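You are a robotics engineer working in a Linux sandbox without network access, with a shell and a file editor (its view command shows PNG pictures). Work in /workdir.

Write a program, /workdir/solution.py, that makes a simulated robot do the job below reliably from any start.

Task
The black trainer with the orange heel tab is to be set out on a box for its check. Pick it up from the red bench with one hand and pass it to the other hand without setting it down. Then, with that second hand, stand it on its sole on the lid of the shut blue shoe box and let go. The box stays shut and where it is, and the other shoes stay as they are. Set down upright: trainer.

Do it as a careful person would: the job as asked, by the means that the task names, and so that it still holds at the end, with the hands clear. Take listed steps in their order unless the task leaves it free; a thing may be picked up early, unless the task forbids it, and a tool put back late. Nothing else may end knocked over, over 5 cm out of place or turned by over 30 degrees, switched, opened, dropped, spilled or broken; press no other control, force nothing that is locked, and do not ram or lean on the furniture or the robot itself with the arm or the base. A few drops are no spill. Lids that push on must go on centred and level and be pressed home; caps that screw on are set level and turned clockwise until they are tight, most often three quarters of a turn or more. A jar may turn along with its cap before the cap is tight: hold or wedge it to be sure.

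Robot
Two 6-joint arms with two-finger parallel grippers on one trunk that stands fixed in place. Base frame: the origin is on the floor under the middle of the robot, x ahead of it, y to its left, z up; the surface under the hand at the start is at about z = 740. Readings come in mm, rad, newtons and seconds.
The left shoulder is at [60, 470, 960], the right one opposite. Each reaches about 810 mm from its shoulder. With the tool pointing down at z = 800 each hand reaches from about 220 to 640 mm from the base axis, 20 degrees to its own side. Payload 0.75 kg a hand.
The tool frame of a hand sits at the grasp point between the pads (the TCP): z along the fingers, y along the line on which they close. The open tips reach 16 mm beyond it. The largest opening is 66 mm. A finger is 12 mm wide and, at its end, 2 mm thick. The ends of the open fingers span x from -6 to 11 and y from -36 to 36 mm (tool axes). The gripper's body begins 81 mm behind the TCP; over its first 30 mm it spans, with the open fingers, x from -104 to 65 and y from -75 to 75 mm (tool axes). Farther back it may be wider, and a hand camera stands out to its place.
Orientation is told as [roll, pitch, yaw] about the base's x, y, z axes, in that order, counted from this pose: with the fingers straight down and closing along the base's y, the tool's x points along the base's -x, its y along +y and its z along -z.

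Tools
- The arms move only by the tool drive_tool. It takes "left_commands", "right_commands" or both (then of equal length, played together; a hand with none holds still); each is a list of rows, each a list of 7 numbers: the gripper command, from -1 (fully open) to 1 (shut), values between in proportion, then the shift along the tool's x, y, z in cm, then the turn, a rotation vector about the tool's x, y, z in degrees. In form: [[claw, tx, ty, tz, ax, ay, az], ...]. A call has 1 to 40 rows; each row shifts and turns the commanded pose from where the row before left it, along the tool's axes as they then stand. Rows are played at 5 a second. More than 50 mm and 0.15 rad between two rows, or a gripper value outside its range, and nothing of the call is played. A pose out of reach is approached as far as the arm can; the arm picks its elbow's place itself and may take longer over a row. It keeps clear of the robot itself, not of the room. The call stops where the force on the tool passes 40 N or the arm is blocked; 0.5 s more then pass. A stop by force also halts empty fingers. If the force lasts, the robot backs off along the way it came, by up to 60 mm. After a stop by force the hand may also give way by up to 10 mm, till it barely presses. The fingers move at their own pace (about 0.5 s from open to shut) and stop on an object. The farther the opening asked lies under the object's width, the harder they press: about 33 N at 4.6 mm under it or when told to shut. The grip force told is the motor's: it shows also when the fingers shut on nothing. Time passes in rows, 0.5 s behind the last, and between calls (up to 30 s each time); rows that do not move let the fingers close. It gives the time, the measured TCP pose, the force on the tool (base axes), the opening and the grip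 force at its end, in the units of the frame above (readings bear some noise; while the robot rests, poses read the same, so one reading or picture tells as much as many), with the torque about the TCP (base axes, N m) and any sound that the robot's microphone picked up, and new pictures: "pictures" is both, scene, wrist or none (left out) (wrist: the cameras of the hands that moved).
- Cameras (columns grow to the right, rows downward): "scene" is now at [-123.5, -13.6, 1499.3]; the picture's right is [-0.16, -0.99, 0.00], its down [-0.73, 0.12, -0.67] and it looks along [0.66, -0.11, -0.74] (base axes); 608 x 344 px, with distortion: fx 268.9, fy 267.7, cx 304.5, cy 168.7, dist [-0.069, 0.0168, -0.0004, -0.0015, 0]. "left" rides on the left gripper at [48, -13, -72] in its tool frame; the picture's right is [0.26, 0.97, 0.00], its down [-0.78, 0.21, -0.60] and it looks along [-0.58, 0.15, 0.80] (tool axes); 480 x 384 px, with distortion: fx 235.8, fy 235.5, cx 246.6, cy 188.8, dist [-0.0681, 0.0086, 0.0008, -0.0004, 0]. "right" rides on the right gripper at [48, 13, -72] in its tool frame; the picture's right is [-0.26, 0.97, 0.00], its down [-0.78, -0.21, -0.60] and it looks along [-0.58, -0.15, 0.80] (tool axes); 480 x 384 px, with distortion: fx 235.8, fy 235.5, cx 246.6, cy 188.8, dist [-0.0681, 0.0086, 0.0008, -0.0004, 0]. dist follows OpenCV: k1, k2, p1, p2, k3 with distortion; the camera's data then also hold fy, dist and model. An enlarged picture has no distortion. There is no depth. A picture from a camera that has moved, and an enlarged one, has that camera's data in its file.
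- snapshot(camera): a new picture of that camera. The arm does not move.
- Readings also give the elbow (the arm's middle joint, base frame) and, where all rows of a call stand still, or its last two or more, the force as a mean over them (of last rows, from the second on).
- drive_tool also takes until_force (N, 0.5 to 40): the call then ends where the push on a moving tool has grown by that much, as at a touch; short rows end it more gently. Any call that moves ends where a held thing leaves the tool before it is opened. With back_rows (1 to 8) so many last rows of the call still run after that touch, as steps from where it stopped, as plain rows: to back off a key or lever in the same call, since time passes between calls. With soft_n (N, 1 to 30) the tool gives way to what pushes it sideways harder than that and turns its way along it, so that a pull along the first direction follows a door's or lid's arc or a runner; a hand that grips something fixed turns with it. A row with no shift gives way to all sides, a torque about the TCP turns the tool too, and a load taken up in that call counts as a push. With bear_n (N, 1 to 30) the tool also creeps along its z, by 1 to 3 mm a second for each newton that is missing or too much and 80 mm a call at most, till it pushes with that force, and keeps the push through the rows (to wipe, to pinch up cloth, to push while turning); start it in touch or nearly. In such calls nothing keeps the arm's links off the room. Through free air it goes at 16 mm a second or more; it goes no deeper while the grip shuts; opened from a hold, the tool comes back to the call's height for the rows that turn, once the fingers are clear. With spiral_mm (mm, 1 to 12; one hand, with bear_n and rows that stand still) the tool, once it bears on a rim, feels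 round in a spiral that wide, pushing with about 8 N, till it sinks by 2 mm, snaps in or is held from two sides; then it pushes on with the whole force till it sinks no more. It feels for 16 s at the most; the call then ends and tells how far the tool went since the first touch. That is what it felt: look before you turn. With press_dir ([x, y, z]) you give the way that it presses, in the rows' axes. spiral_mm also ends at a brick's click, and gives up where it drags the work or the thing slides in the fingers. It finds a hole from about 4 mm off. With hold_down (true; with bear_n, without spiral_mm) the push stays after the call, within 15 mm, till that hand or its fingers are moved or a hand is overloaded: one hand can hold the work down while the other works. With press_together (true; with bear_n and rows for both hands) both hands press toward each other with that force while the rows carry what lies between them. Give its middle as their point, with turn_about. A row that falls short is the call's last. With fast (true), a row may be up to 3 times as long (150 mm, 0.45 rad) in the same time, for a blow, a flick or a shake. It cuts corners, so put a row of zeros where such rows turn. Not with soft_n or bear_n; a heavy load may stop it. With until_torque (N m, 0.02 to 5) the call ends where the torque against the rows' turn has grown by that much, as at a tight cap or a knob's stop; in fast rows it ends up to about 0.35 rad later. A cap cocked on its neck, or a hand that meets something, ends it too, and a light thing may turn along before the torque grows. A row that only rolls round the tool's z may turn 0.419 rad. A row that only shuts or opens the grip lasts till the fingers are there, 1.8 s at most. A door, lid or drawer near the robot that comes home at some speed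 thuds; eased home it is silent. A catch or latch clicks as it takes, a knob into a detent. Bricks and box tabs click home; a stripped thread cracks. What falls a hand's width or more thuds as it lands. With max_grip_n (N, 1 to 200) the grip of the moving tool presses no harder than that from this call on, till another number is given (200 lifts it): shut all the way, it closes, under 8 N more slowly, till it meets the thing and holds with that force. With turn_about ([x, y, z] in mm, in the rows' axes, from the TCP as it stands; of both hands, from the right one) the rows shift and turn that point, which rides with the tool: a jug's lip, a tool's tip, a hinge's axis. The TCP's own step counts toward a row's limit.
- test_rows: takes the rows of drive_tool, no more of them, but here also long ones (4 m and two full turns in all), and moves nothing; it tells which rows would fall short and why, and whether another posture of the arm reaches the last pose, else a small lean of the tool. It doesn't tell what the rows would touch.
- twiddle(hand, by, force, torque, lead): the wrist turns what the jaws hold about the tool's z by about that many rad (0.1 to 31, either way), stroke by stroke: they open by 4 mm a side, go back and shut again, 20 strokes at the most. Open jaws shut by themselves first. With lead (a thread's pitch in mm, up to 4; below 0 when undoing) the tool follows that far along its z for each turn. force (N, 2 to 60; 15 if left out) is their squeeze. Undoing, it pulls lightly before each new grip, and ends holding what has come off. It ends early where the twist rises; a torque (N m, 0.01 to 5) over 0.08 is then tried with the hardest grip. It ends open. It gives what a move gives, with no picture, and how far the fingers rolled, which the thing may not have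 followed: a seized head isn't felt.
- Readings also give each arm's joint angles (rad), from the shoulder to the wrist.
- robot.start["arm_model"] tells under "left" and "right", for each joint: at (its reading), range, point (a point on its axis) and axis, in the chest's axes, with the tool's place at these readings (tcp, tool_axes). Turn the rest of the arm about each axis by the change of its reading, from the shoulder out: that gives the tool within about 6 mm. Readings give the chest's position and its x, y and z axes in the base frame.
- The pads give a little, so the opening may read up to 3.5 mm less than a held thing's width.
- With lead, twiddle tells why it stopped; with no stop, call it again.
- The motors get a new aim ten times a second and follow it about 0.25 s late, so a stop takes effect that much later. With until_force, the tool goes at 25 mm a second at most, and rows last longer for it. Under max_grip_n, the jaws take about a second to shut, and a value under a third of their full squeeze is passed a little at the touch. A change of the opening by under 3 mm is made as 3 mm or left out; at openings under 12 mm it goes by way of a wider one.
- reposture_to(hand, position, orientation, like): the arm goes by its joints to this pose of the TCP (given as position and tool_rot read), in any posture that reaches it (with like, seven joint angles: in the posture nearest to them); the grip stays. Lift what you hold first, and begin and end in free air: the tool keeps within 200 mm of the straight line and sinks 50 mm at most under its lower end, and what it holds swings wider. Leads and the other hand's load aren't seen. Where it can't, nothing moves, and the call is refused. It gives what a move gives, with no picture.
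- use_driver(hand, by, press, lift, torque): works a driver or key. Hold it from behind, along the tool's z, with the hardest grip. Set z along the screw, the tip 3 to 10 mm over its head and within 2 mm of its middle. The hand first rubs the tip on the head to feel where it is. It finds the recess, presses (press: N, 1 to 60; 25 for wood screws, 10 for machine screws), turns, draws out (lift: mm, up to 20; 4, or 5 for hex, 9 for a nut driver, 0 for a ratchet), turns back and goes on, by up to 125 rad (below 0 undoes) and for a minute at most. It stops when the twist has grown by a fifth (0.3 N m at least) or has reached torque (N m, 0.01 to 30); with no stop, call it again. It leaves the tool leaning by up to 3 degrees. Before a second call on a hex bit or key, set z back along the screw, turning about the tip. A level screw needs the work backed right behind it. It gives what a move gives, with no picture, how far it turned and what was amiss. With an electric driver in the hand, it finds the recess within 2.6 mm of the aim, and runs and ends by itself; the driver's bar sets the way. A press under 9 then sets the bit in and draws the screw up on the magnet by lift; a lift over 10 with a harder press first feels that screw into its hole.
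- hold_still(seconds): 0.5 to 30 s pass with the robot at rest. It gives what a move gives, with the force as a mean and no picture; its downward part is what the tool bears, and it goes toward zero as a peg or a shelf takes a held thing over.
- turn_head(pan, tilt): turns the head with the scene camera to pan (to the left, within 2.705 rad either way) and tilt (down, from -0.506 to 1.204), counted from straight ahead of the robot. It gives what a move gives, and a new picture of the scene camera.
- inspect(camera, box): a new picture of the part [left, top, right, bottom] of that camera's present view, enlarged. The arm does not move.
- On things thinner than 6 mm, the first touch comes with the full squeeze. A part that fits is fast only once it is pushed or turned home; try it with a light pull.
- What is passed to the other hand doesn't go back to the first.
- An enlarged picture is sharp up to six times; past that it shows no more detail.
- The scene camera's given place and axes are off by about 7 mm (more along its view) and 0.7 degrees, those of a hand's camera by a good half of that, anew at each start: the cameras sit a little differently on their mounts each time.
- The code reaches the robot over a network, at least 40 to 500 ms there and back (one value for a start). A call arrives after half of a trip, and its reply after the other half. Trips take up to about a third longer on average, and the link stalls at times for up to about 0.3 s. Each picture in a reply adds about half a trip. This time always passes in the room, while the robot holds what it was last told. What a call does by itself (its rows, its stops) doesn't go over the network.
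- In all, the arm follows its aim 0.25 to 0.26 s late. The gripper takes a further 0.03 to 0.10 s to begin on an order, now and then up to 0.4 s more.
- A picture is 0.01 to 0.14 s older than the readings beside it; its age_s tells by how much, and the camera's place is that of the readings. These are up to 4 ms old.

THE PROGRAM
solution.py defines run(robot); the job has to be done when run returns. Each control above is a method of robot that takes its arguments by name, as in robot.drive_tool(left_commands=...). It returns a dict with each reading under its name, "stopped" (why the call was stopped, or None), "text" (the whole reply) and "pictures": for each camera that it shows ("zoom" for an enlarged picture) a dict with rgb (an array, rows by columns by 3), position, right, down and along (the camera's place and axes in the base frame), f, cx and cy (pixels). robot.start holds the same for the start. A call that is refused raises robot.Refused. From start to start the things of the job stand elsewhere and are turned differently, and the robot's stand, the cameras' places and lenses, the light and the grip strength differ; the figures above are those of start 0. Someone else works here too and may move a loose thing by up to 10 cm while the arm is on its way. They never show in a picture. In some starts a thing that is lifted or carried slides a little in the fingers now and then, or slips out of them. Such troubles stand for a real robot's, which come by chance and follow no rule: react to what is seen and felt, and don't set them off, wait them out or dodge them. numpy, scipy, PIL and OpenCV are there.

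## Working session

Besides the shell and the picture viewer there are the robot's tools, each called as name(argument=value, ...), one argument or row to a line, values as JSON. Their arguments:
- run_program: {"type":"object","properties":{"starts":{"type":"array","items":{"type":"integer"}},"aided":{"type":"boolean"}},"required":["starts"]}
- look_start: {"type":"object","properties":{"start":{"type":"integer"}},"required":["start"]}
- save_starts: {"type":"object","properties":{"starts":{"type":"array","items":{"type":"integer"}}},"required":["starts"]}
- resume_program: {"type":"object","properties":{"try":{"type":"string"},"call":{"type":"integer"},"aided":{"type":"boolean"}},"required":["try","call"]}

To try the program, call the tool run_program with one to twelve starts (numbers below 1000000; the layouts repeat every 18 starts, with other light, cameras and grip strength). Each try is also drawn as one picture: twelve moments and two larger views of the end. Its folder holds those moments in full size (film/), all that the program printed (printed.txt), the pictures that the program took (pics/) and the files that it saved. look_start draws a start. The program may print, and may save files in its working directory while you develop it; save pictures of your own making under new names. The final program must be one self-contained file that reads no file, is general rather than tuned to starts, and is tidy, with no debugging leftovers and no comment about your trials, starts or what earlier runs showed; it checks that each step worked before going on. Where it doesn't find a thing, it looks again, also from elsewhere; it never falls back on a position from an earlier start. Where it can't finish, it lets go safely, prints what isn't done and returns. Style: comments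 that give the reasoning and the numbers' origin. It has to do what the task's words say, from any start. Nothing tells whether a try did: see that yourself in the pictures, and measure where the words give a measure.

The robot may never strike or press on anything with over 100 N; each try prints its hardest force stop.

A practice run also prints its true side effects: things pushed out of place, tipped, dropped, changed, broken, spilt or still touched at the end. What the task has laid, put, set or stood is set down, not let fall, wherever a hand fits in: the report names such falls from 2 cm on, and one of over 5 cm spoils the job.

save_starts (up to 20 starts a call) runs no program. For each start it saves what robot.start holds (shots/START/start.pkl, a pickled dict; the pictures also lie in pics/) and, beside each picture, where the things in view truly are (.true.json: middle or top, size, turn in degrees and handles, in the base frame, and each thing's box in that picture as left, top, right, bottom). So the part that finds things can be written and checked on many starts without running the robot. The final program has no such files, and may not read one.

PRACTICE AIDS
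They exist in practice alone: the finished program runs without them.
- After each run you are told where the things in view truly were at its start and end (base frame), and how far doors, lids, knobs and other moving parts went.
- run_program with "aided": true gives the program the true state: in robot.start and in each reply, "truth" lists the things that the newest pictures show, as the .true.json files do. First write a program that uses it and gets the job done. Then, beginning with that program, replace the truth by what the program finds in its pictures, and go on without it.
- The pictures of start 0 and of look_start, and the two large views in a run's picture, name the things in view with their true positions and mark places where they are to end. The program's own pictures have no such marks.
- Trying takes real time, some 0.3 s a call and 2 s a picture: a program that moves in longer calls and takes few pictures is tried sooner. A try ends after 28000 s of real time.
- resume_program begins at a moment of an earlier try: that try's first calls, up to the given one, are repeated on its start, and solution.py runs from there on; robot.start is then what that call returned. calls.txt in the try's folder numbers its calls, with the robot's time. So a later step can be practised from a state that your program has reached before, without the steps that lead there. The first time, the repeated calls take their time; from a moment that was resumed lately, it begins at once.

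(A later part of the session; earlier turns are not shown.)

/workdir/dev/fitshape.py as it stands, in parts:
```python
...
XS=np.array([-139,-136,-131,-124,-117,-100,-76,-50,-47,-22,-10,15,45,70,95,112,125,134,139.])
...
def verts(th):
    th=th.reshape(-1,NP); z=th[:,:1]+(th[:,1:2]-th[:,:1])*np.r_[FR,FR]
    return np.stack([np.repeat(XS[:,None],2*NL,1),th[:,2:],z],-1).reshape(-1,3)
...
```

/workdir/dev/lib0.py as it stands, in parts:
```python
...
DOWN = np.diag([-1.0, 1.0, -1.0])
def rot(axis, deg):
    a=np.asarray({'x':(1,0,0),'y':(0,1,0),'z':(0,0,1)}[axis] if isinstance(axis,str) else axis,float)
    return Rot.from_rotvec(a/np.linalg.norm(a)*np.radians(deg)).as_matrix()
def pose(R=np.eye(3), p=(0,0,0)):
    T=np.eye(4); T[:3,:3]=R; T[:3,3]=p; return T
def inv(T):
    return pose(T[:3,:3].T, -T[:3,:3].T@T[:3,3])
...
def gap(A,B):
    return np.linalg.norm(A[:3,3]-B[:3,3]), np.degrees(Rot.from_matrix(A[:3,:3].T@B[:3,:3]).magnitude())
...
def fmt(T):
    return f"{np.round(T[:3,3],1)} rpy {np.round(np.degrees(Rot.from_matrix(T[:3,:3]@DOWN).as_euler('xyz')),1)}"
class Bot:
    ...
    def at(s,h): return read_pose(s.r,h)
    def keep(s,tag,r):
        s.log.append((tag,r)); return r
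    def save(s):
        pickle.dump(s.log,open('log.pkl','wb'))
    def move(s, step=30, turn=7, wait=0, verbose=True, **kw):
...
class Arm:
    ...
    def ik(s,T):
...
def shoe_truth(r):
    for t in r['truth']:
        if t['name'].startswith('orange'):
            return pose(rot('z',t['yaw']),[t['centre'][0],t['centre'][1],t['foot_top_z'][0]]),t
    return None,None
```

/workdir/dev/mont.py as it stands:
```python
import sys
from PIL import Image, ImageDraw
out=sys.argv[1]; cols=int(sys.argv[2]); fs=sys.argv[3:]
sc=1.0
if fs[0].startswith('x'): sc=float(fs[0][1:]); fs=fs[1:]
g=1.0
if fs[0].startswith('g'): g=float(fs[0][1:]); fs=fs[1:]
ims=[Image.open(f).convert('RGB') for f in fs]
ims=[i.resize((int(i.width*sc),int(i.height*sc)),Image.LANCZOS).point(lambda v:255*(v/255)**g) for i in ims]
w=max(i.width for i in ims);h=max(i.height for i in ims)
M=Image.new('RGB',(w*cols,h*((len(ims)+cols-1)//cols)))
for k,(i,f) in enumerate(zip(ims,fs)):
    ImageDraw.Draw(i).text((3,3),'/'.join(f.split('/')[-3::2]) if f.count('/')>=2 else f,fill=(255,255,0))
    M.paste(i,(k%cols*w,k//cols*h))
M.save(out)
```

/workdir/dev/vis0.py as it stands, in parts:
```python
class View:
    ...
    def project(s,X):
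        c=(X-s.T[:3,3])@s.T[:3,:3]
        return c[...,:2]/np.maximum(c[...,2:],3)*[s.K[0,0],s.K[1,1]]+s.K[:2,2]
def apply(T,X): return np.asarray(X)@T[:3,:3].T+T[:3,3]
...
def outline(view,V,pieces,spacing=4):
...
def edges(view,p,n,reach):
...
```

View /tmp/a.png

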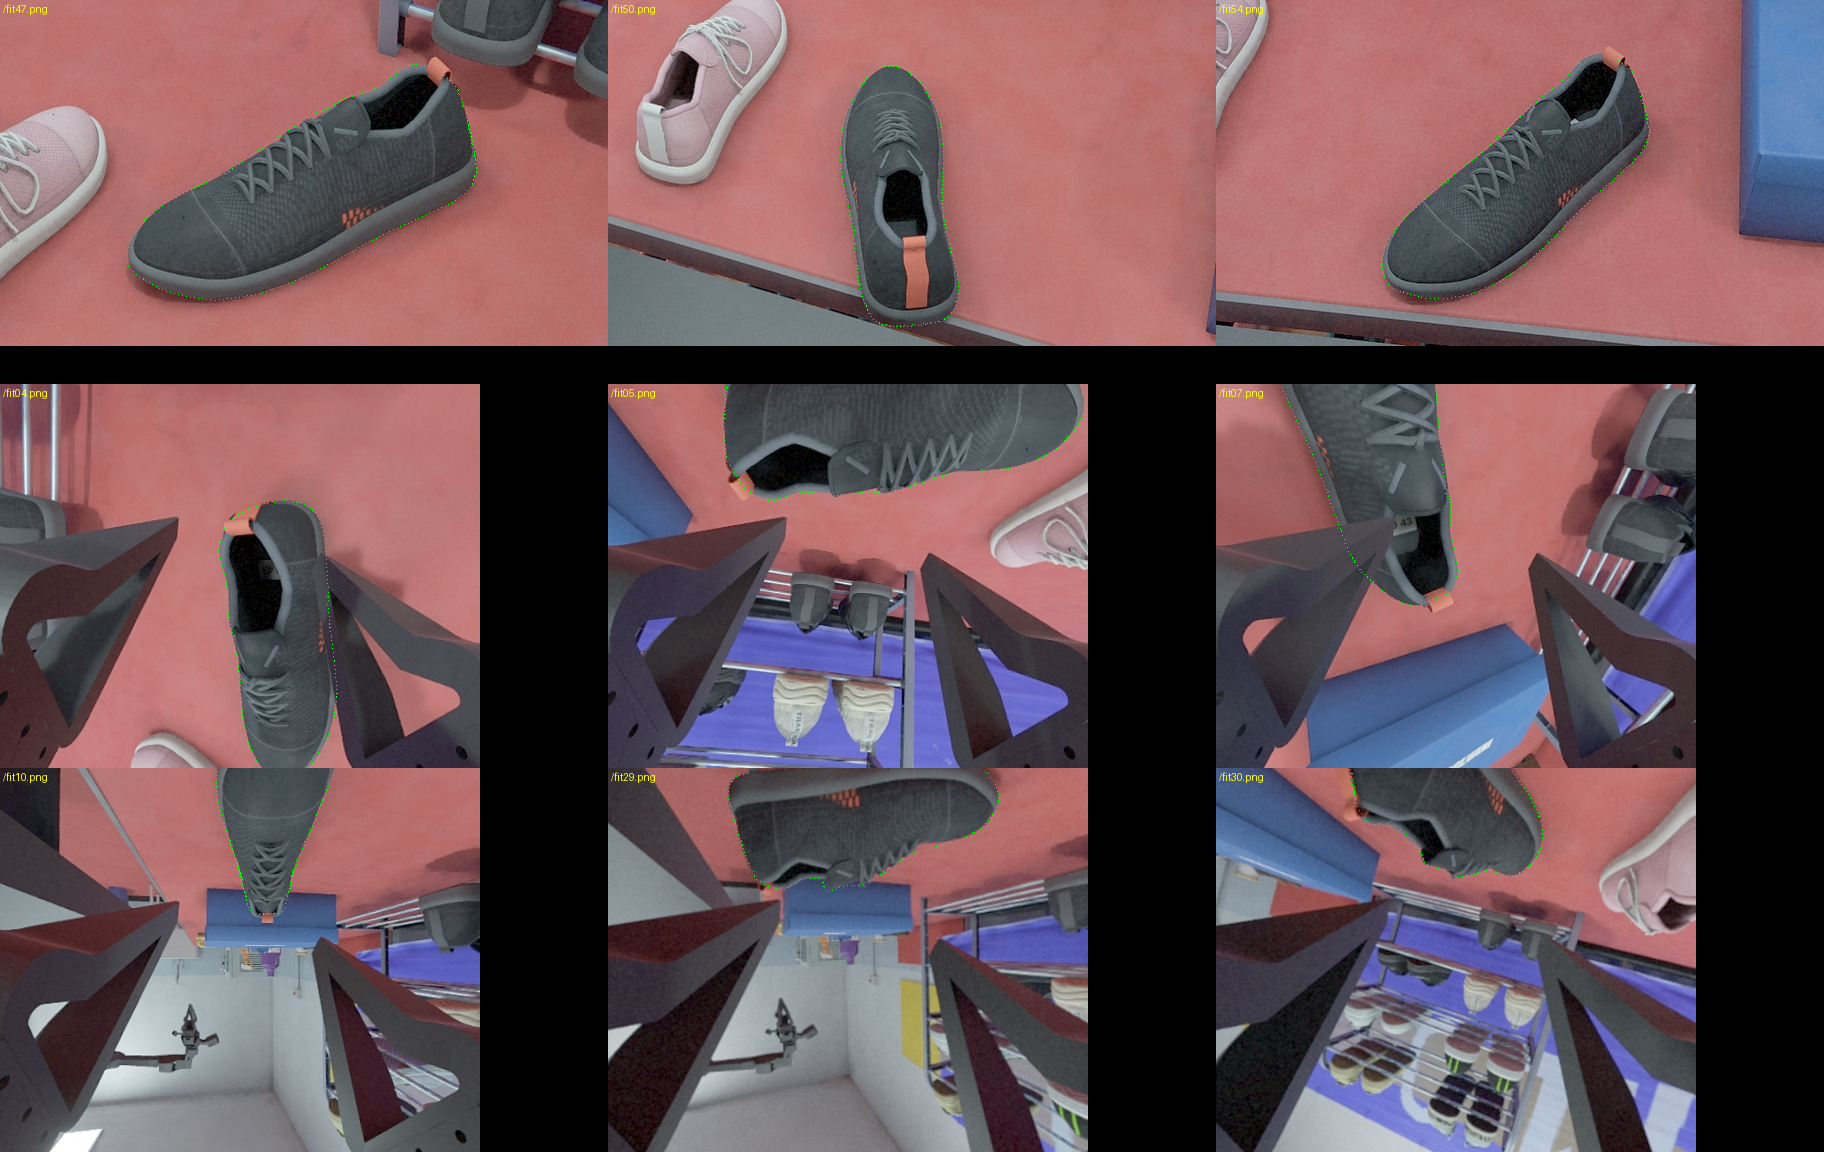

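```bash
cd /workdir/dev && python3 - <<'EOF'
from fitshape import *
import __main__; __main__.View=View
th,_=pickle.load(open('shape.pkl','rb'))
open('shape0.py','w').write("SV=np.array(%s)\nSP=[np.arange(i*10,(i+2)*10) for i in range(%d)]\n"%(np.round(verts(th),1).tolist(),len(XS)-1))
EOF
cat > trk0.py <<'EOF'
def track(v,S0,sp=15,sa=4,reaches=(30,20,14,10,7,5,5)):
    S=S0.copy(); pw=1/np.r_[[sp]*3,[np.radians(sa)]*3]**2
    for reach in reaches:
        A,B,t,p,n=outline(v,apply(S,SV),SP)
        d,ok=edges(v,p,n,reach); X=SV[A]*(1-t)+SV[B]*t
        G=np.stack([((v.project(apply(S,X+e*0.1))-p)*n).sum(1)*10 for e in np.eye(3)],1)
        J=np.c_[G,np.cross(X,G)]
        E=inv(S)@S0; e=np.r_[E[:3,3],Rot.from_matrix(E[:3,:3]).as_rotvec()]
        x=np.zeros(6)
        for c in(reach/2,reach/4,reach/4):
            w=ok/(1+((d-J@x)/c)**2)**2/(reach/2)**2
            x=np.linalg.solve(J.T@(J*w[:,None])+np.diag(pw),J.T@(w*d)+pw*e)
        S=S@pose(Rot.from_rotvec(x[3:]).as_matrix(),x[:3])
    return S,int((ok&(np.abs(d)<2)).sum()),int(ok.sum())
def settle(b,h,G,tol=1.5,n=4,**kw):
    for i in range(n):
        A=b.at(h); d,a=gap(A,G)
        if d<tol and a<1.5: break
        C=b.cmd[h]
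        b.move(**{h:pose(G[:3,:3]@A[:3,:3].T@C[:3,:3],C[:3,3]+G[:3,3]-A[:3,3])},wait=1,step=15,verbose=False,**kw)
        print('   settle',np.round(b.at(h)[:3,3]-G[:3,3],1),'cmd off',np.round(b.cmd[h][:3,3]-G[:3,3],1),b.r[h+'_force'])
def claw_for(w): return 1-2*w/66
EOF
cat > e4.py <<'EOF'
def run(robot):
    b=Bot(robot); h='left'
    b.keep('start',robot.start)
    A=Arm(robot.start,h)
    b.move(right=pose(DOWN,[300,-450,1090]),pictures='scene')
    def grasp(p,yaw,lean=0,side=0): return pose(rot('x',side)@rot('y',lean)@rot('z',yaw)@DOWN,p)@pose(p=[0,0,-16])
    for name,G,w in [('vamp',grasp([-18,3.5,58],180),66),('vamp-lean30',grasp([-5,3.5,57],180,30),66),('tongue-across',grasp([-42,3.5,60],180),66),('heel',grasp([-125,2,58],-90,8),45),('side',grasp([-76,33,50],180,0,8),36)]:
        S,_=shoe_truth(b.r)
        print('=====',name)
        b.claw[h]=claw_for(w)
        T=S@G@pose(p=[0,0,-130])
        q=A.ik(T)
        b.r=robot.reposture_to(hand='left',position=T[:3,3].tolist(),orientation=Rot.from_matrix(T[:3,:3]@DOWN).as_euler('xyz').tolist(),like=np.insert(q,2,0).tolist()); b.cmd[h]=T
        b.move(left=T,wait=1)
        for back in(70,35,0):
            r=b.keep('view',robot.snapshot(camera=h)); r.update({k:v for k,v in b.r.items() if k not in r})
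            S,n1,n2=track(View(r['pictures'][h]),S); r['S']=S
            print('seen',n1,n2,fmt(S@pose(DOWN)),'tool in shoe',fmt(inv(S)@b.at(h)))
            settle(b,h,S@G@pose(p=[0,0,-back]),n=3 if back else 2)
        def show(tag):
            nonlocal S
            r=b.keep(tag,b.r)
            S,n1,n2=track(View(r['pictures'][h]),b.at(h)@inv(G),sa=8); r['S']=S
            print(tag,n1,n2,'tip in shoe',fmt(inv(S)@b.at(h)@pose(p=[0,0,16])),shoe_truth(r)[1])
        b.move(left=b.cmd[h],pictures='both'); show('down')
        b.claw[h]=1; b.move(left=b.cmd[h],wait=3,pictures='both'); show('shut')
        C=b.cmd[h].copy()
        b.move(left=pose(p=[0,0,80])@C,step=12,wait=3,pictures='both'); show('lifted')
        u,v=project(b.r['pictures']['scene'],shoe_truth(b.r)[1]['centre'])[0]
        robot.inspect(camera='scene',box=[int(u-80),int(v-50),int(u+80),int(v+40)])
        b.move(left=pose(p=[-60,0,100])@C,step=30,verbose=False);b.move(left=pose(p=[0,0,80])@C,step=30,wait=20,pictures='both'); show('shaken')
        b.move(left=C,step=10,wait=2,pictures='both'); show('back')
        b.claw[h]=claw_for(w); b.move(left=C,wait=2)
        b.move(left=C@pose(p=[0,0,-140]),step=15,pictures='scene')
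    b.save()
EOF
cat lib0.py vis0.py shape0.py trk0.py e4.py > ../solution.py
```

```text
(no output)
```

run_program(
  starts=[0],
  aided=true,
)

```text
start 0: the program crashed; ended at 128 s after 61 calls; force stops 0; side effects: shoe orange l is still touched; picture: runs/005_start0/film.png
truly, at the start (base frame, mm): orange-tabbed trainer middle [424.0, 211.0, 792.0], turned 105.0 degrees; box lid middle [512.0, -150.0, 842.0], turned 0.0 degrees; shoe box middle [512.0, -150.0, 798.0], turned 0.0 degrees; gym shoe middle [472.0, 448.0, 790.0], turned 0.0 degrees
truly, at the end (base frame, mm): orange-tabbed trainer middle [408.0, 134.0, 903.0], turned 109.0 degrees; box lid middle [512.0, -150.0, 842.0], turned 0.0 degrees; shoe box middle [512.0, -150.0, 798.0], turned 0.0 degrees; gym shoe middle [472.0, 448.0, 790.0], turned 0.0 degrees; trail shoe middle [840.0, 169.0, 1017.0], turned -1.0 degrees; mesh trainer middle [841.0, 158.0, 842.0], turned 1.0 degrees
; the commanded pose is now the measured one
t=105.9 left goal [417.9  73.  889. ] rpy [ -3.3  -1.  -71.5] at [413.2  77.7 862. ] rpy [ -4.8   1.8 -71.7] F [-0.2, -0.8, 0.8] M [0.17, 0.03, -0.01] w 0.0 g 22.4
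lifted 84 90 tip in shoe [-35.4   8.3  72.7] rpy [  -3.8   -4.4 -179.6] {'name': 'orange-tabbed trainer', 'centre': [401.0, 122.0, 792.0], 'size': [278.0, 99.0, 104.0], 'yaw': 108.0, 'tilt': 0, 'foot_top_z': [740.0, 844.0]}
t=114.3 left goal [417.9  73.  889. ] rpy [ -3.3  -1.  -71.5] at [417.1  73.7 891.6] rpy [ -3.1  -1.2 -71.4] F [-12.5, 13.5, -2.0] M [-0.15, -0.05, 0.03] w 0.0 g 22.7
shaken 53 69 tip in shoe [-36.1   8.   72.1] rpy [  -3.3   -3.8 -178.9] {'name': 'orange-tabbed trainer', 'centre': [401.0, 122.0, 792.0], 'size': [278.0, 99.0, 104.0], 'yaw': 108.0, 'tilt': 0, 'foot_top_z': [740.0, 844.0]}
t=117.7 left goal [417.9  73.  809. ] rpy [ -3.3  -1.  -71.5] at [420.3  68.5 822.6] rpy [ -2.7  -2.2 -71.4] F [5.1, -6.6, 12.2] M [0.49, 0.18, 0.01] w 0.0 g 22.3
back 107 123 tip in shoe [-36.8   4.9  75.8] rpy [   4.5    3.8 -179.9] {'name': 'orange-tabbed trainer', 'centre': [401.0, 122.0, 792.0], 'size': [278.0, 99.0, 104.0], 'yaw': 108.0, 'tilt': 0, 'foot_top_z': [740.0, 844.0]}
t=124.5 left goal [417.9  73.  809. ] rpy [ -3.3  -1.  -71.5] at [419.2  67.2 822.3] rpy [ -2.8  -2.3 -71.6] F [2.8, -6.6, 11.8] M [0.34, -0.24, 0.04] w 6.1 g 0.0
t=128.0 left goal [424.9  77.8 948.8] rpy [ -3.3  -1.  -71.5] at [423.6  78.  928.7] rpy [ -4.1   1.  -71.8] F [-5.9, 6.6, -9.4] M [-0.39, -0.36, 0.07] w 6.4 g 0.1
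===== heel
Traceback (most recent call last):
  File "solution.py", line 202, in run
    b.r=robot.reposture_to(hand='left',position=T[:3,3].tolist(),orientation=Rot.from_matrix(T[:3,:3]@DOWN).as_euler('xyz').tolist(),like=np.insert(q,2,0).tolist()); b.cmd[h]=T
                                                                                                                                          ~~~~~~~~~^^^^^^^
IndexError: index 2 is out of bounds for axis 0 with size 1
```

```bash
cd /workdir && sed -e "s/'name': 'orange-tabbed trainer', //; s/'size': \[[^]]*\], //" runs/005_start0/printed.txt | tr -s ' '; python3 dev/mont.py /tmp/a.png 3 g0.6 runs/005_start0/pics/*zoom.png
```

```text
t=3.5 right goal [ 300. -450. 1090.] rpy [0. 0. 0.] at [ 303. -449.4 1086.6] rpy [0.8 0.7 0.1] F [13.7, 1.4, 6.1] M [-0.04, -0.38, -0.07] w 65.9 g 0.0
===== vamp
t=7.3 left goal [425.3 192.7 944. ] rpy [ 0. 0. -75.] at [424.3 192.5 942.1] rpy [ -0.2 0.2 -75. ] F [2.6, -3.4, 6.1] M [0.3, 0.29, 0.01] w 65.9 g 0.0
seen 156 157 [415.7 201.1 735.2] rpy [ 2. 1.2 106.9] tool in shoe [-15.2 1.6 206.7] rpy [ 1.8 1.5 178.1]
 settle [ 0.1 -0.5 -0. ] cmd off [1. 0.2 1.9] [0.9, -1.7, 6.1]
seen 79 123 [389.5 199.8 752.1] rpy [ 5.8 1.9 100. ] tool in shoe [-22.6 -16.5 129.2] rpy [ 4.000e+00 1.000e-01 -1.732e+02]
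 settle [ 1.1 2.3 -1.8] cmd off [0.9 0.7 1.9] [6.1, -4.2, 5.5]
 settle [-0.1 1.2 -2. ] cmd off [-0.2 -1.5 3.7] [-2.5, 2.9, 0.9]
 settle [-1.5 -0.2 -2.3] cmd off [-0.1 -2.7 5.7] [2.1, -0.4, 1.4]
seen 106 161 [390.6 173.2 743.8] rpy [ 9.1 -3.4 103.8] tool in shoe [ 18.2 7.9 114.6] rpy [ 3.2 -4.6 175.3]
 settle [-1.2 1.1 2.2] cmd off [ 1.4 -2.5 8. ] [-15.0, 13.0, 0.3]
 settle [-0.5 -0.7 -0.2] cmd off [ 2.6 -3.6 5.8] [-16.1, 13.4, 1.3]
t=20.3 left goal [406.5 149.8 822.1] rpy [ -8.8 2.8 -76.1] at [403.6 152.6 816.2] rpy [ -9.1 3.6 -76.7] F [-13.9, 11.0, 1.6] M [-0.21, -0.38, -0.01] w 65.9 g 0.0
down 164 238 tip in shoe [ 7.7 3.1 65.4] rpy [ 0. 1.4 179. ] {'centre': [410.0, 112.0, 792.0], 'yaw': 105.0, 'tilt': 0, 'foot_top_z': [740.0, 844.0]}
t=23.2 left goal [406.5 149.8 822.1] rpy [ -8.8 2.8 -76.1] at [402.4 151.2 826.2] rpy [ -9.5 3.4 -76.7] F [-7.3, 6.1, 16.2] M [0.41, 0.51, -0.14] w 0.0 g 25.4
shut 79 101 tip in shoe [-14.7 6. 69.4] rpy [ -0.8 0.6 177.9] {'centre': [413.0, 109.0, 792.0], 'yaw': 106.0, 'tilt': 0, 'foot_top_z': [740.0, 844.0]}
t=26.6 left goal [406.5 149.8 902.1] rpy [ -8.8 2.8 -76.1] at [401. 153.2 878.2] rpy [-10.7 5.2 -76.6] F [-3.3, 2.2, -8.7] M [-0.33, -0.26, 0.01] w 0.0 g 25.7
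lifted 38 51 tip in shoe [-11.2 -0.8 71.1] rpy [ 0.3 -3.3 175.7] {'centre': [413.0, 108.0, 792.0], 'yaw': 106.0, 'tilt': 0, 'foot_top_z': [740.0, 844.0]}
t=34.9 left goal [406.5 149.8 902.1] rpy [ -8.8 2.8 -76.1] at [403.9 151.7 895.7] rpy [ -9.4 3.5 -76.1] F [-13.0, 10.3, -0.6] M [-0.18, -0.18, 0.04] w 0.0 g 25.7
shaken 30 54 tip in shoe [-7.6 13.1 71.7] rpy [ -6. -5.4 -171.3] {'centre': [413.0, 108.0, 792.0], 'yaw': 106.0, 'tilt': 0, 'foot_top_z': [740.0, 844.0]}
t=38.3 left goal [406.5 149.8 822.1] rpy [ -8.8 2.8 -76.1] at [406.6 150.7 825.8] rpy [ -8.9 3.2 -76.2] F [7.2, -5.1, 16.4] M [0.47, 0.34, -0.1] w 0.0 g 25.4
back 86 107 tip in shoe [-18.7 3. 68.9] rpy [ 0.6 0.3 178.3] {'centre': [413.0, 108.0, 792.0], 'yaw': 106.0, 'tilt': 0, 'foot_top_z': [740.0, 844.0]}
t=40.8 left goal [406.5 149.8 822.1] rpy [ -8.8 2.8 -76.1] at [406.1 151.3 819.2] rpy [ -9.1 3.2 -75.9] F [5.0, -3.8, 4.7] M [0.34, 0.25, -0.03] w 65.9 g 0.1
t=43.8 left goal [428.9 148.5 960.3] rpy [ -8.8 2.8 -76.1] at [425.5 149.6 934. ] rpy [-10.8 5.2 -76.3] F [-3.1, 1.3, -8.4] M [-0.31, -0.24, 0.01] w 65.9 g 0.0
===== vamp-lean30
t=47.6 left goal [390.9 172.4 923.4] rpy [ 0. -30. -74.] at [387.9 172.9 907.9] rpy [ -1.7 -28.3 -73.4] F [12.7, -9.4, -2.0] M [0.18, 0.29, -0.19] w 65.9 g 0.0
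seen 196 206 [414.6 108.7 744.4] rpy [ 1.9 0.4 108.7] tool in shoe [ 68.2 10.1 163.8] rpy [ 0.4 -27.8 177. ]
 settle [-1.7 3.7 8. ] cmd off [ 3. -0.5 15.5] [-10.9, 9.0, 1.5]
 settle [1. 0. 0.9] cmd off [ 4.7 -4.2 7.5] [-10.6, 7.7, 2.4]
seen 218 235 [416.3 110.6 743.5] rpy [1.600e+00 1.000e-01 1.091e+02] tool in shoe [ 37.2 3.9 133. ] rpy [ 0.3 -30.5 179.5]
 settle [-0.6 0.3 -0.4] cmd off [ 3.8 -4.3 6.6] [-11.1, 9.5, 3.4]
seen 263 279 [417.6 109.9 741.6] rpy [ 2.2 0.4 109.1] tool in shoe [ 21.5 6.2 102.7] rpy [ -0. -29.7 179.9]
 settle [0.7 0.9 0.9] cmd off [ 4.4 -4.6 7. ] [-10.0, 10.3, 5.5]
t=57.5 left goal [420.2 108.4 819.5] rpy [ -1.6 -31.5 -70.1] at [416.6 113.5 813.3] rpy [ -2.3 -30.7 -69.8] F [-9.7, 9.2, 5.3] M [0.11, 0.36, -0.26] w 65.9 g 0.1
down 226 274 tip in shoe [ 4.1 3.2 57.5] rpy [ -0.9 -30.2 179.4] {'centre': [413.0, 108.0, 792.0], 'yaw': 106.0, 'tilt': 0, 'foot_top_z': [740.0, 844.0]}
t=60.0 left goal [420.2 108.4 819.5] rpy [ -1.6 -31.5 -70.1] at [416.8 112.8 813.2] rpy [ -2.2 -30.7 -69.9] F [-6.8, 7.7, 5.7] M [0.0, 0.42, -0.18] w 64.6 g 32.9
shut 232 268 tip in shoe [ 3.5 3.2 57.4] rpy [ -1. -30.2 179.3] {'centre': [413.0, 108.0, 792.0], 'yaw': 106.0, 'tilt': 0, 'foot_top_z': [740.0, 844.0]}
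STOPPED stopped in row 7 (left hand): the held thing left the tool; the commanded pose is now the measured one
t=63.2 left goal [420.2 108.4 899.5] rpy [ -1.6 -31.5 -70.1] at [414.5 113.7 868.2] rpy [ -3.3 -28.7 -69. ] F [-3.1, 2.6, -1.2] M [-0.24, -0.32, 0.2] w 0.0 g 23.8
lifted 98 114 tip in shoe [-7.9 13.4 58.6] rpy [ -5.2 -28.3 -177. ] {'centre': [409.0, 123.0, 792.0], 'yaw': 108.0, 'tilt': 0, 'foot_top_z': [740.0, 844.0]}
t=71.5 left goal [420.2 108.4 899.5] rpy [ -1.6 -31.5 -70.1] at [418.9 108.9 903.7] rpy [ -1.2 -32. -70.1] F [-10.1, 6.7, 0.0] M [-0.07, -0.31, 0.13] w 0.0 g 23.7
shaken 64 78 tip in shoe [ 0.5 12.3 67.3] rpy [ -4.3 -29.6 -178.3] {'centre': [409.0, 123.0, 792.0], 'yaw': 108.0, 'tilt': 0, 'foot_top_z': [740.0, 844.0]}
t=75.0 left goal [420.2 108.4 819.5] rpy [ -1.6 -31.5 -70.1] at [434.1 104.5 852.1] rpy [ 1. -35.1 -70.4] F [2.0, 5.1, 21.8] M [0.21, 0.26, -0.25] w 0.0 g 23.2
back 92 101 tip in shoe [-7.1 4.5 50.9] rpy [ 1.3 -27.7 177.5] {'centre': [409.0, 123.0, 792.0], 'yaw': 108.0, 'tilt': 0, 'foot_top_z': [740.0, 844.0]}
t=77.4 left goal [420.2 108.4 819.5] rpy [ -1.6 -31.5 -70.1] at [449.5 111. 861.2] rpy [ 1.2 -36.7 -67.2] F [3.6, 9.7, 21.8] M [-0.3, 0.1, 0.34] w 64.3 g 0.0
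t=80.4 left goal [398.8 178.6 938.8] rpy [ -1.6 -31.5 -70.1] at [399.1 176.4 932.9] rpy [ -2. -31.6 -69.9] F [12.9, -9.0, -3.3] M [-0.16, -0.28, 0.22] w 65.9 g 0.0
===== tongue-across
t=84.3 left goal [416.9 80.8 946. ] rpy [ 0. 0. -73.] at [415.9 83.4 937.9] rpy [ -0.4 0.8 -73.1] F [-16.4, 18.8, -4.9] M [-0.34, -0.22, -0.03] w 65.9 g 0.0
seen 144 147 [399.8 113.7 734.2] rpy [ 2.2 1.3 107.9] tool in shoe [-38.3 1.8 203. ] rpy [ 1.8 2.1 179. ]
 settle [-0.3 -3. 5. ] cmd off [ 1. -2.6 8.1] [3.9, -4.9, 6.7]
 settle [-0.8 0.2 -3.4] cmd off [1.3 0.4 3.1] [5.9, -6.0, 5.0]
 settle [-0.3 1. -3.6] cmd off [2. 0.2 6.5] [-2.3, 2.6, -0.6]
seen 154 173 [403. 113.8 732.4] rpy [ 2.6 0. 108.5] tool in shoe [-36.9 7.8 144.9] rpy [ 1.000e-01 -1.300e+00 1.798e+02]
 settle [-1.1 2.3 2.1] cmd off [ 2.3 -0.9 10. ] [-16.0, 16.9, -0.1]
 settle [1.6 1. 0.1] cmd off [ 3.4 -3.2 7.9] [-9.2, 11.1, 2.2]
 settle [ 1.6 -1.2 0. ] cmd off [ 1.8 -4.2 7.8] [4.3, -3.5, 4.4]
seen 164 196 [405. 112.9 731.2] rpy [ 3.1 0.7 108.6] tool in shoe [-43.4 5.1 111.7] rpy [ 0.9 0.4 179.9]
 settle [ 1. -1.9 6.4] cmd off [ 0.2 -3. 7.7] [5.3, -4.7, 6.5]
 settle [ 1.3 -0.5 3.1] cmd off [-0.8 -1.1 1.3] [-6.2, 8.3, 7.2]
t=99.9 left goal [417.9 73. 809. ] rpy [ -3.3 -1. -71.5] at [420.1 73.6 810.7] rpy [ -2.9 -1.2 -71.5] F [-6.0, 7.0, 7.0] M [-0.15, -0.41, 0.03] w 65.9 g 0.4
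down 174 222 tip in shoe [-46.4 5.1 62.1] rpy [ 1. 0.4 -179.9] {'centre': [408.0, 122.0, 792.0], 'yaw': 107.0, 'tilt': 0, 'foot_top_z': [740.0, 844.0]}
t=102.3 left goal [417.9 73. 809. ] rpy [ -3.3 -1. -71.5] at [420.1 73.6 810.6] rpy [ -3. -1.2 -71.5] F [-5.9, 6.2, 7.7] M [-0.1, -0.5, -0.03] w 65.3 g 31.0
shut 174 219 tip in shoe [-46. 5.3 62.1] rpy [ 1.1 0.4 -179.8] {'centre': [408.0, 122.0, 792.0], 'yaw': 107.0, 'tilt': 0, 'foot_top_z': [740.0, 844.0]}
STOPPED stopped in row 9 (left hand): the held thing left the tool; the commanded pose is now the measured one
t=105.9 left goal [417.9 73. 889. ] rpy [ -3.3 -1. -71.5] at [413.2 77.7 862. ] rpy [ -4.8 1.8 -71.7] F [-0.2, -0.8, 0.8] M [0.17, 0.03, -0.01] w 0.0 g 22.4
lifted 84 90 tip in shoe [-35.4 8.3 72.7] rpy [ -3.8 -4.4 -179.6] {'centre': [401.0, 122.0, 792.0], 'yaw': 108.0, 'tilt': 0, 'foot_top_z': [740.0, 844.0]}
t=114.3 left goal [417.9 73. 889. ] rpy [ -3.3 -1. -71.5] at [417.1 73.7 891.6] rpy [ -3.1 -1.2 -71.4] F [-12.5, 13.5, -2.0] M [-0.15, -0.05, 0.03] w 0.0 g 22.7
shaken 53 69 tip in shoe [-36.1 8. 72.1] rpy [ -3.3 -3.8 -178.9] {'centre': [401.0, 122.0, 792.0], 'yaw': 108.0, 'tilt': 0, 'foot_top_z': [740.0, 844.0]}
t=117.7 left goal [417.9 73. 809. ] rpy [ -3.3 -1. -71.5] at [420.3 68.5 822.6] rpy [ -2.7 -2.2 -71.4] F [5.1, -6.6, 12.2] M [0.49, 0.18, 0.01] w 0.0 g 22.3
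back 107 123 tip in shoe [-36.8 4.9 75.8] rpy [ 4.5 3.8 -179.9] {'centre': [401.0, 122.0, 792.0], 'yaw': 108.0, 'tilt': 0, 'foot_top_z': [740.0, 844.0]}
t=124.5 left goal [417.9 73. 809. ] rpy [ -3.3 -1. -71.5] at [419.2 67.2 822.3] rpy [ -2.8 -2.3 -71.6] F [2.8, -6.6, 11.8] M [0.34, -0.24, 0.04] w 6.1 g 0.0
t=128.0 left goal [424.9 77.8 948.8] rpy [ -3.3 -1. -71.5] at [423.6 78. 928.7] rpy [ -4.1 1. -71.8] F [-5.9, 6.6, -9.4] M [-0.39, -0.36, 0.07] w 6.4 g 0.1
===== heel
Traceback (most recent call last):
 File "solution.py", line 202, in run
 b.r=robot.reposture_to(hand='left',position=T[:3,3].tolist(),orientation=Rot.from_matrix(T[:3,:3]@DOWN).as_euler('xyz').tolist(),like=np.insert(q,2,0).tolist()); b.cmd[h]=T
 ~~~~~~~~~^^^^^^^
IndexError: index 2 is out of bounds for axis 0 with size 1
```

View /tmp/a.png

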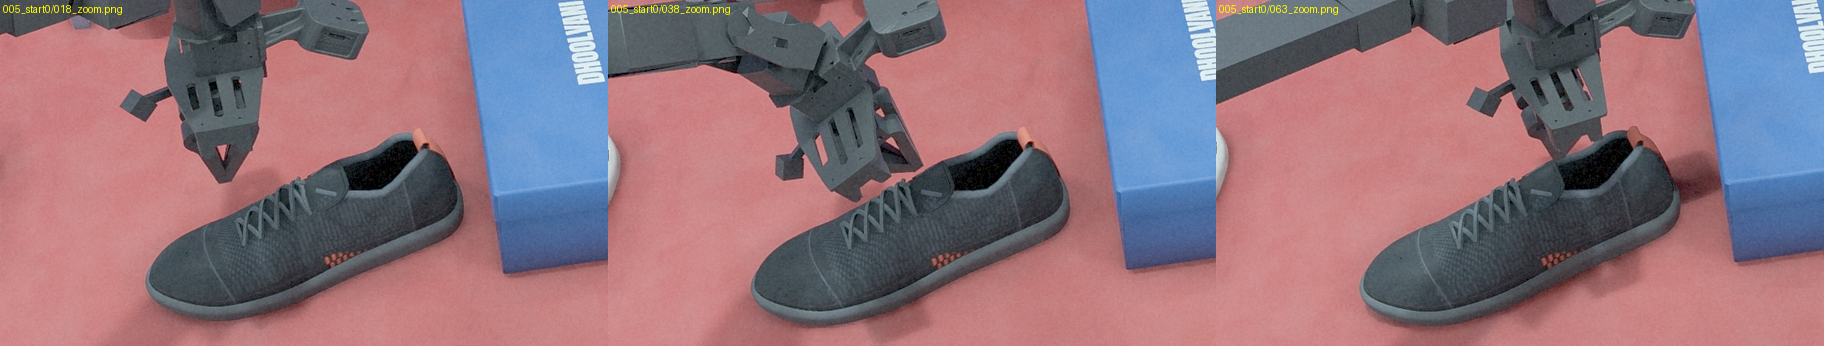

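```bash
cd /workdir && python3 dev/mont.py /tmp/a.png 3 g0.6 $(ls runs/005_start0/pics/*left.png | sed -n '1,3p;11,12p;24p') $(ls runs/005_start0/pics/*scene.png | tail -1)
cd dev && python3 - <<'EOF'
s=open('e4.py').read()
a=s.index("[('vamp',"); b=s.index("]:\n",a)
s=s[:a]+"[('heel',grasp([-125,2,58],90,8),45),('side',grasp([-70,34,50],180,0,8),36),('side2',grasp([-50,-30,45],180,-30,-8),36),('collar',grasp([-100,3,68],180,0),66)"+s[b:]
s=s.replace("        q=A.ik(T)\n","        if not A.ok(T):\n            G=G@pose(rot('z',180)); T=S@G@pose(p=[0,0,-130])\n        q=A.ik(T)\n")
open('e4.py','w').write(s)
EOF
sed -i '1a np.set_printoptions(suppress=True)' lib0.py; cat lib0.py vis0.py shape0.py trk0.py e4.py > ../solution.py
```

```text
(no output)
```

View /tmp/a.png

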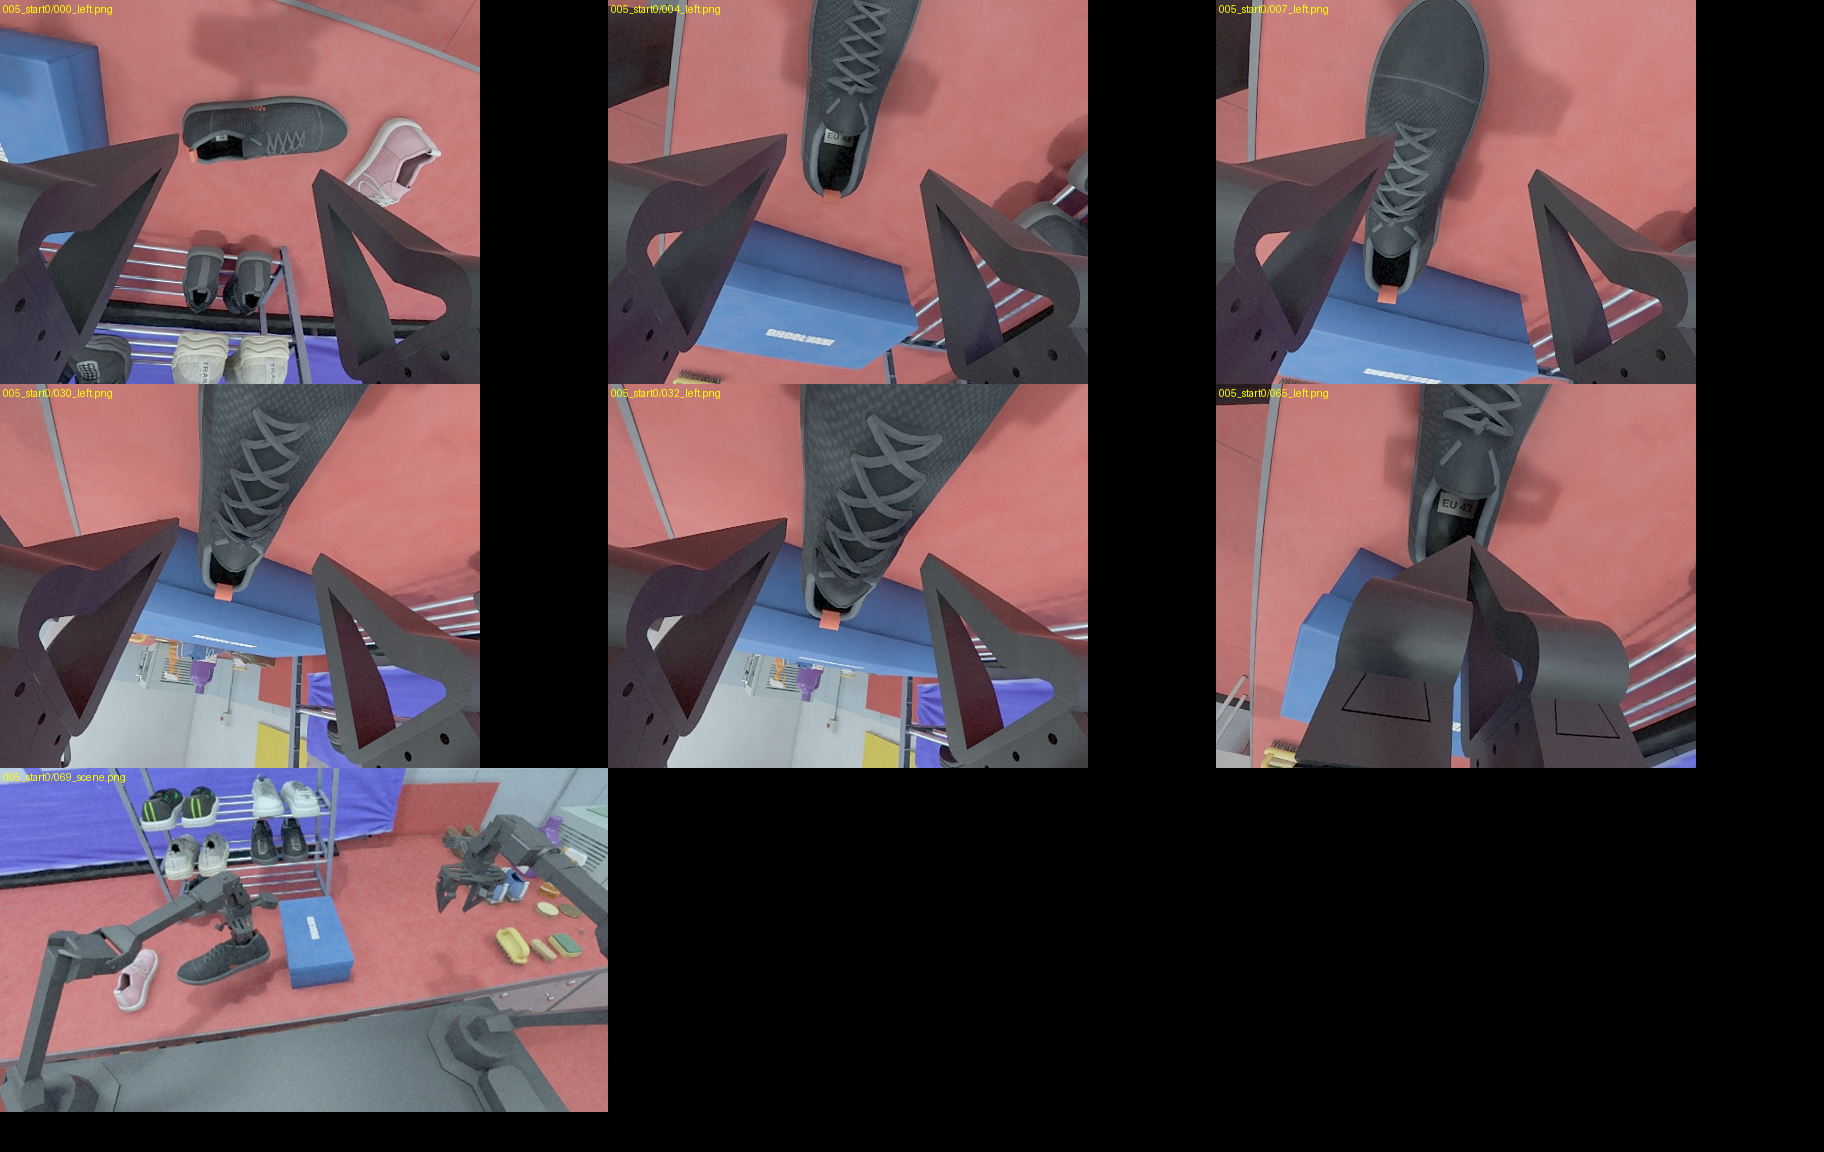

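run_program(
  starts=[2],
  aided=true,
)

```text
start 2: the program ran to its end; ended at 134 s after 85 calls; force stops 3, the hardest at 48 N; side effects: none; picture: runs/006_start2/film.png
truly, at the start (base frame, mm): orange-tabbed trainer middle [485.0, 216.0, 792.0], turned -64.0 degrees; box lid middle [410.0, -97.0, 842.0], turned 0.0 degrees; shoe box middle [410.0, -97.0, 798.0], turned 0.0 degrees; gym shoe middle [370.0, 501.0, 790.0], turned 0.0 degrees; trail shoe middle [788.0, 231.0, 1017.0], turned 1.0 degrees; green-striped trainer middle [781.0, 232.0, 1187.0], turned 0.0 degrees; trail shoe middle [790.0, 118.0, 1017.0], turned -1.0 degrees
truly, at the end (base frame, mm): orange-tabbed trainer middle [426.0, 271.0, 792.0], turned -60.0 degrees; box lid middle [410.0, -97.0, 842.0], turned 0.0 degrees; gym shoe middle [370.0, 501.0, 790.0], turned 0.0 degrees; trail shoe middle [788.0, 231.0, 1017.0], turned 1.0 degrees; mesh trainer middle [788.0, 221.0, 841.0], turned 1.0 degrees; trail shoe middle [790.0, 118.0, 1017.0], turned -1.0 degrees; green-striped trainer middle [781.0, 232.0, 1187.0], turned 0.0 degrees; mesh trainer middle [792.0, 108.0, 842.0], turned 1.0 degrees; green-striped trainer middle [781.0, 119.0, 1186.0], turned -1.0 degrees
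 [-102.     0.9  115.9] rpy [  -1.1   -0.3 -180. ]
   settle [-1.3 -0.3  0.5] cmd off [ 0.1 -0.3  2. ] [-0.4, -0.7, 6.1]
t=117.5 left goal [464.2 329.3 825.2] rpy [ -0.6  -2.5 107.7] at [462.7 329.4 823.5] rpy [ -0.4  -3.1 107.4] F [-0.8, -0.5, 5.1] M [0.2, 0.28, -0.03] w 66.0 g 0.0
down 127 162 tip in shoe [-99.3   2.1  69.1] rpy [   1.5   -1.7 -177.6] {'name': 'orange-tabbed trainer', 'centre': [496.0, 230.0, 792.0], 'size': [278.0, 99.0, 104.0], 'yaw': -68.0, 'tilt': 0, 'foot_top_z': [740.0, 844.0]}
t=119.4 left goal [464.2 329.3 825.2] rpy [ -0.6  -2.5 107.7] at [462.7 329.1 823.1] rpy [ -0.5  -2.9 107.4] F [7.6, -3.9, 9.4] M [0.25, 0.02, -0.13] w 59.5 g 32.5
shut 124 155 tip in shoe [-101.4   -0.5   67. ] rpy [   1.5    1.2 -176.6] {'name': 'orange-tabbed trainer', 'centre': [497.0, 230.0, 792.0], 'size': [278.0, 99.0, 104.0], 'yaw': -68.0, 'tilt': 0, 'foot_top_z': [740.0, 844.0]}
t=122.2 left goal [464.2 329.3 905.2] rpy [ -0.6  -2.5 107.7] at [457.9 331.4 882.5] rpy [  1.7  -4.7 107.6] F [-1.0, -0.1, -12.2] M [-0.03, -0.37, -0.08] w 58.3 g 29.6
lifted 70 101 tip in shoe [-98.   -1.5  71.4] rpy [  -0.     4.7 -178.8] {'name': 'orange-tabbed trainer', 'centre': [486.0, 241.0, 819.0], 'size': [278.0, 99.0, 104.0], 'yaw': -69.0, 'tilt': 18, 'foot_top_z': [726.0, 912.0]}
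STOPPED stopped in row 3 (left hand): the held thing left the tool; the commanded pose is now the measured one
t=126.2 left goal [464.2 329.3 905.2] rpy [ -0.6  -2.5 107.7] at [454.7 330.1 900.7] rpy [ -0.1  -3.  107.5] F [2.7, -1.3, -0.5] M [-0.11, -0.07, 0.02] w 0.0 g 21.8
shaken 49 62 tip in shoe [-89.5  -2.6  82.2] rpy [   1.3   -5.7 -174.4] {'name': 'orange-tabbed trainer', 'centre': [443.0, 268.0, 792.0], 'size': [278.0, 99.0, 104.0], 'yaw': -72.0, 'tilt': 0, 'foot_top_z': [740.0, 844.0]}
t=129.0 left goal [464.2 329.3 825.2] rpy [ -0.6  -2.5 107.7] at [466.8 328.8 832.4] rpy [ -1.2  -2.  107.5] F [4.3, -0.9, 6.1] M [0.05, 0.36, 0.05] w 0.0 g 21.5
back 0 0 tip in shoe [-100.    3.   68.] rpy [  0.   0. 180.] {'name': 'orange-tabbed trainer', 'centre': [443.0, 268.0, 792.0], 'size': [278.0, 99.0, 104.0], 'yaw': -72.0, 'tilt': 0, 'foot_top_z': [740.0, 844.0]}
t=130.9 left goal [464.2 329.3 825.2] rpy [ -0.6  -2.5 107.7] at [469.6 332.4 833.4] rpy [ -1.8  -1.9 108. ] F [3.6, 1.7, 4.9] M [-0.09, -0.26, -0.03] w 65.3 g 0.1
t=133.6 left goal [464.6 323.  965.1] rpy [ -0.6  -2.5 107.7] at [463.3 324.8 952.9] rpy [  0.7  -3.8 107.8] F [-1.0, 1.6, -9.1] M [-0.01, -0.34, -0.01] w 65.8 g 0.1
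```

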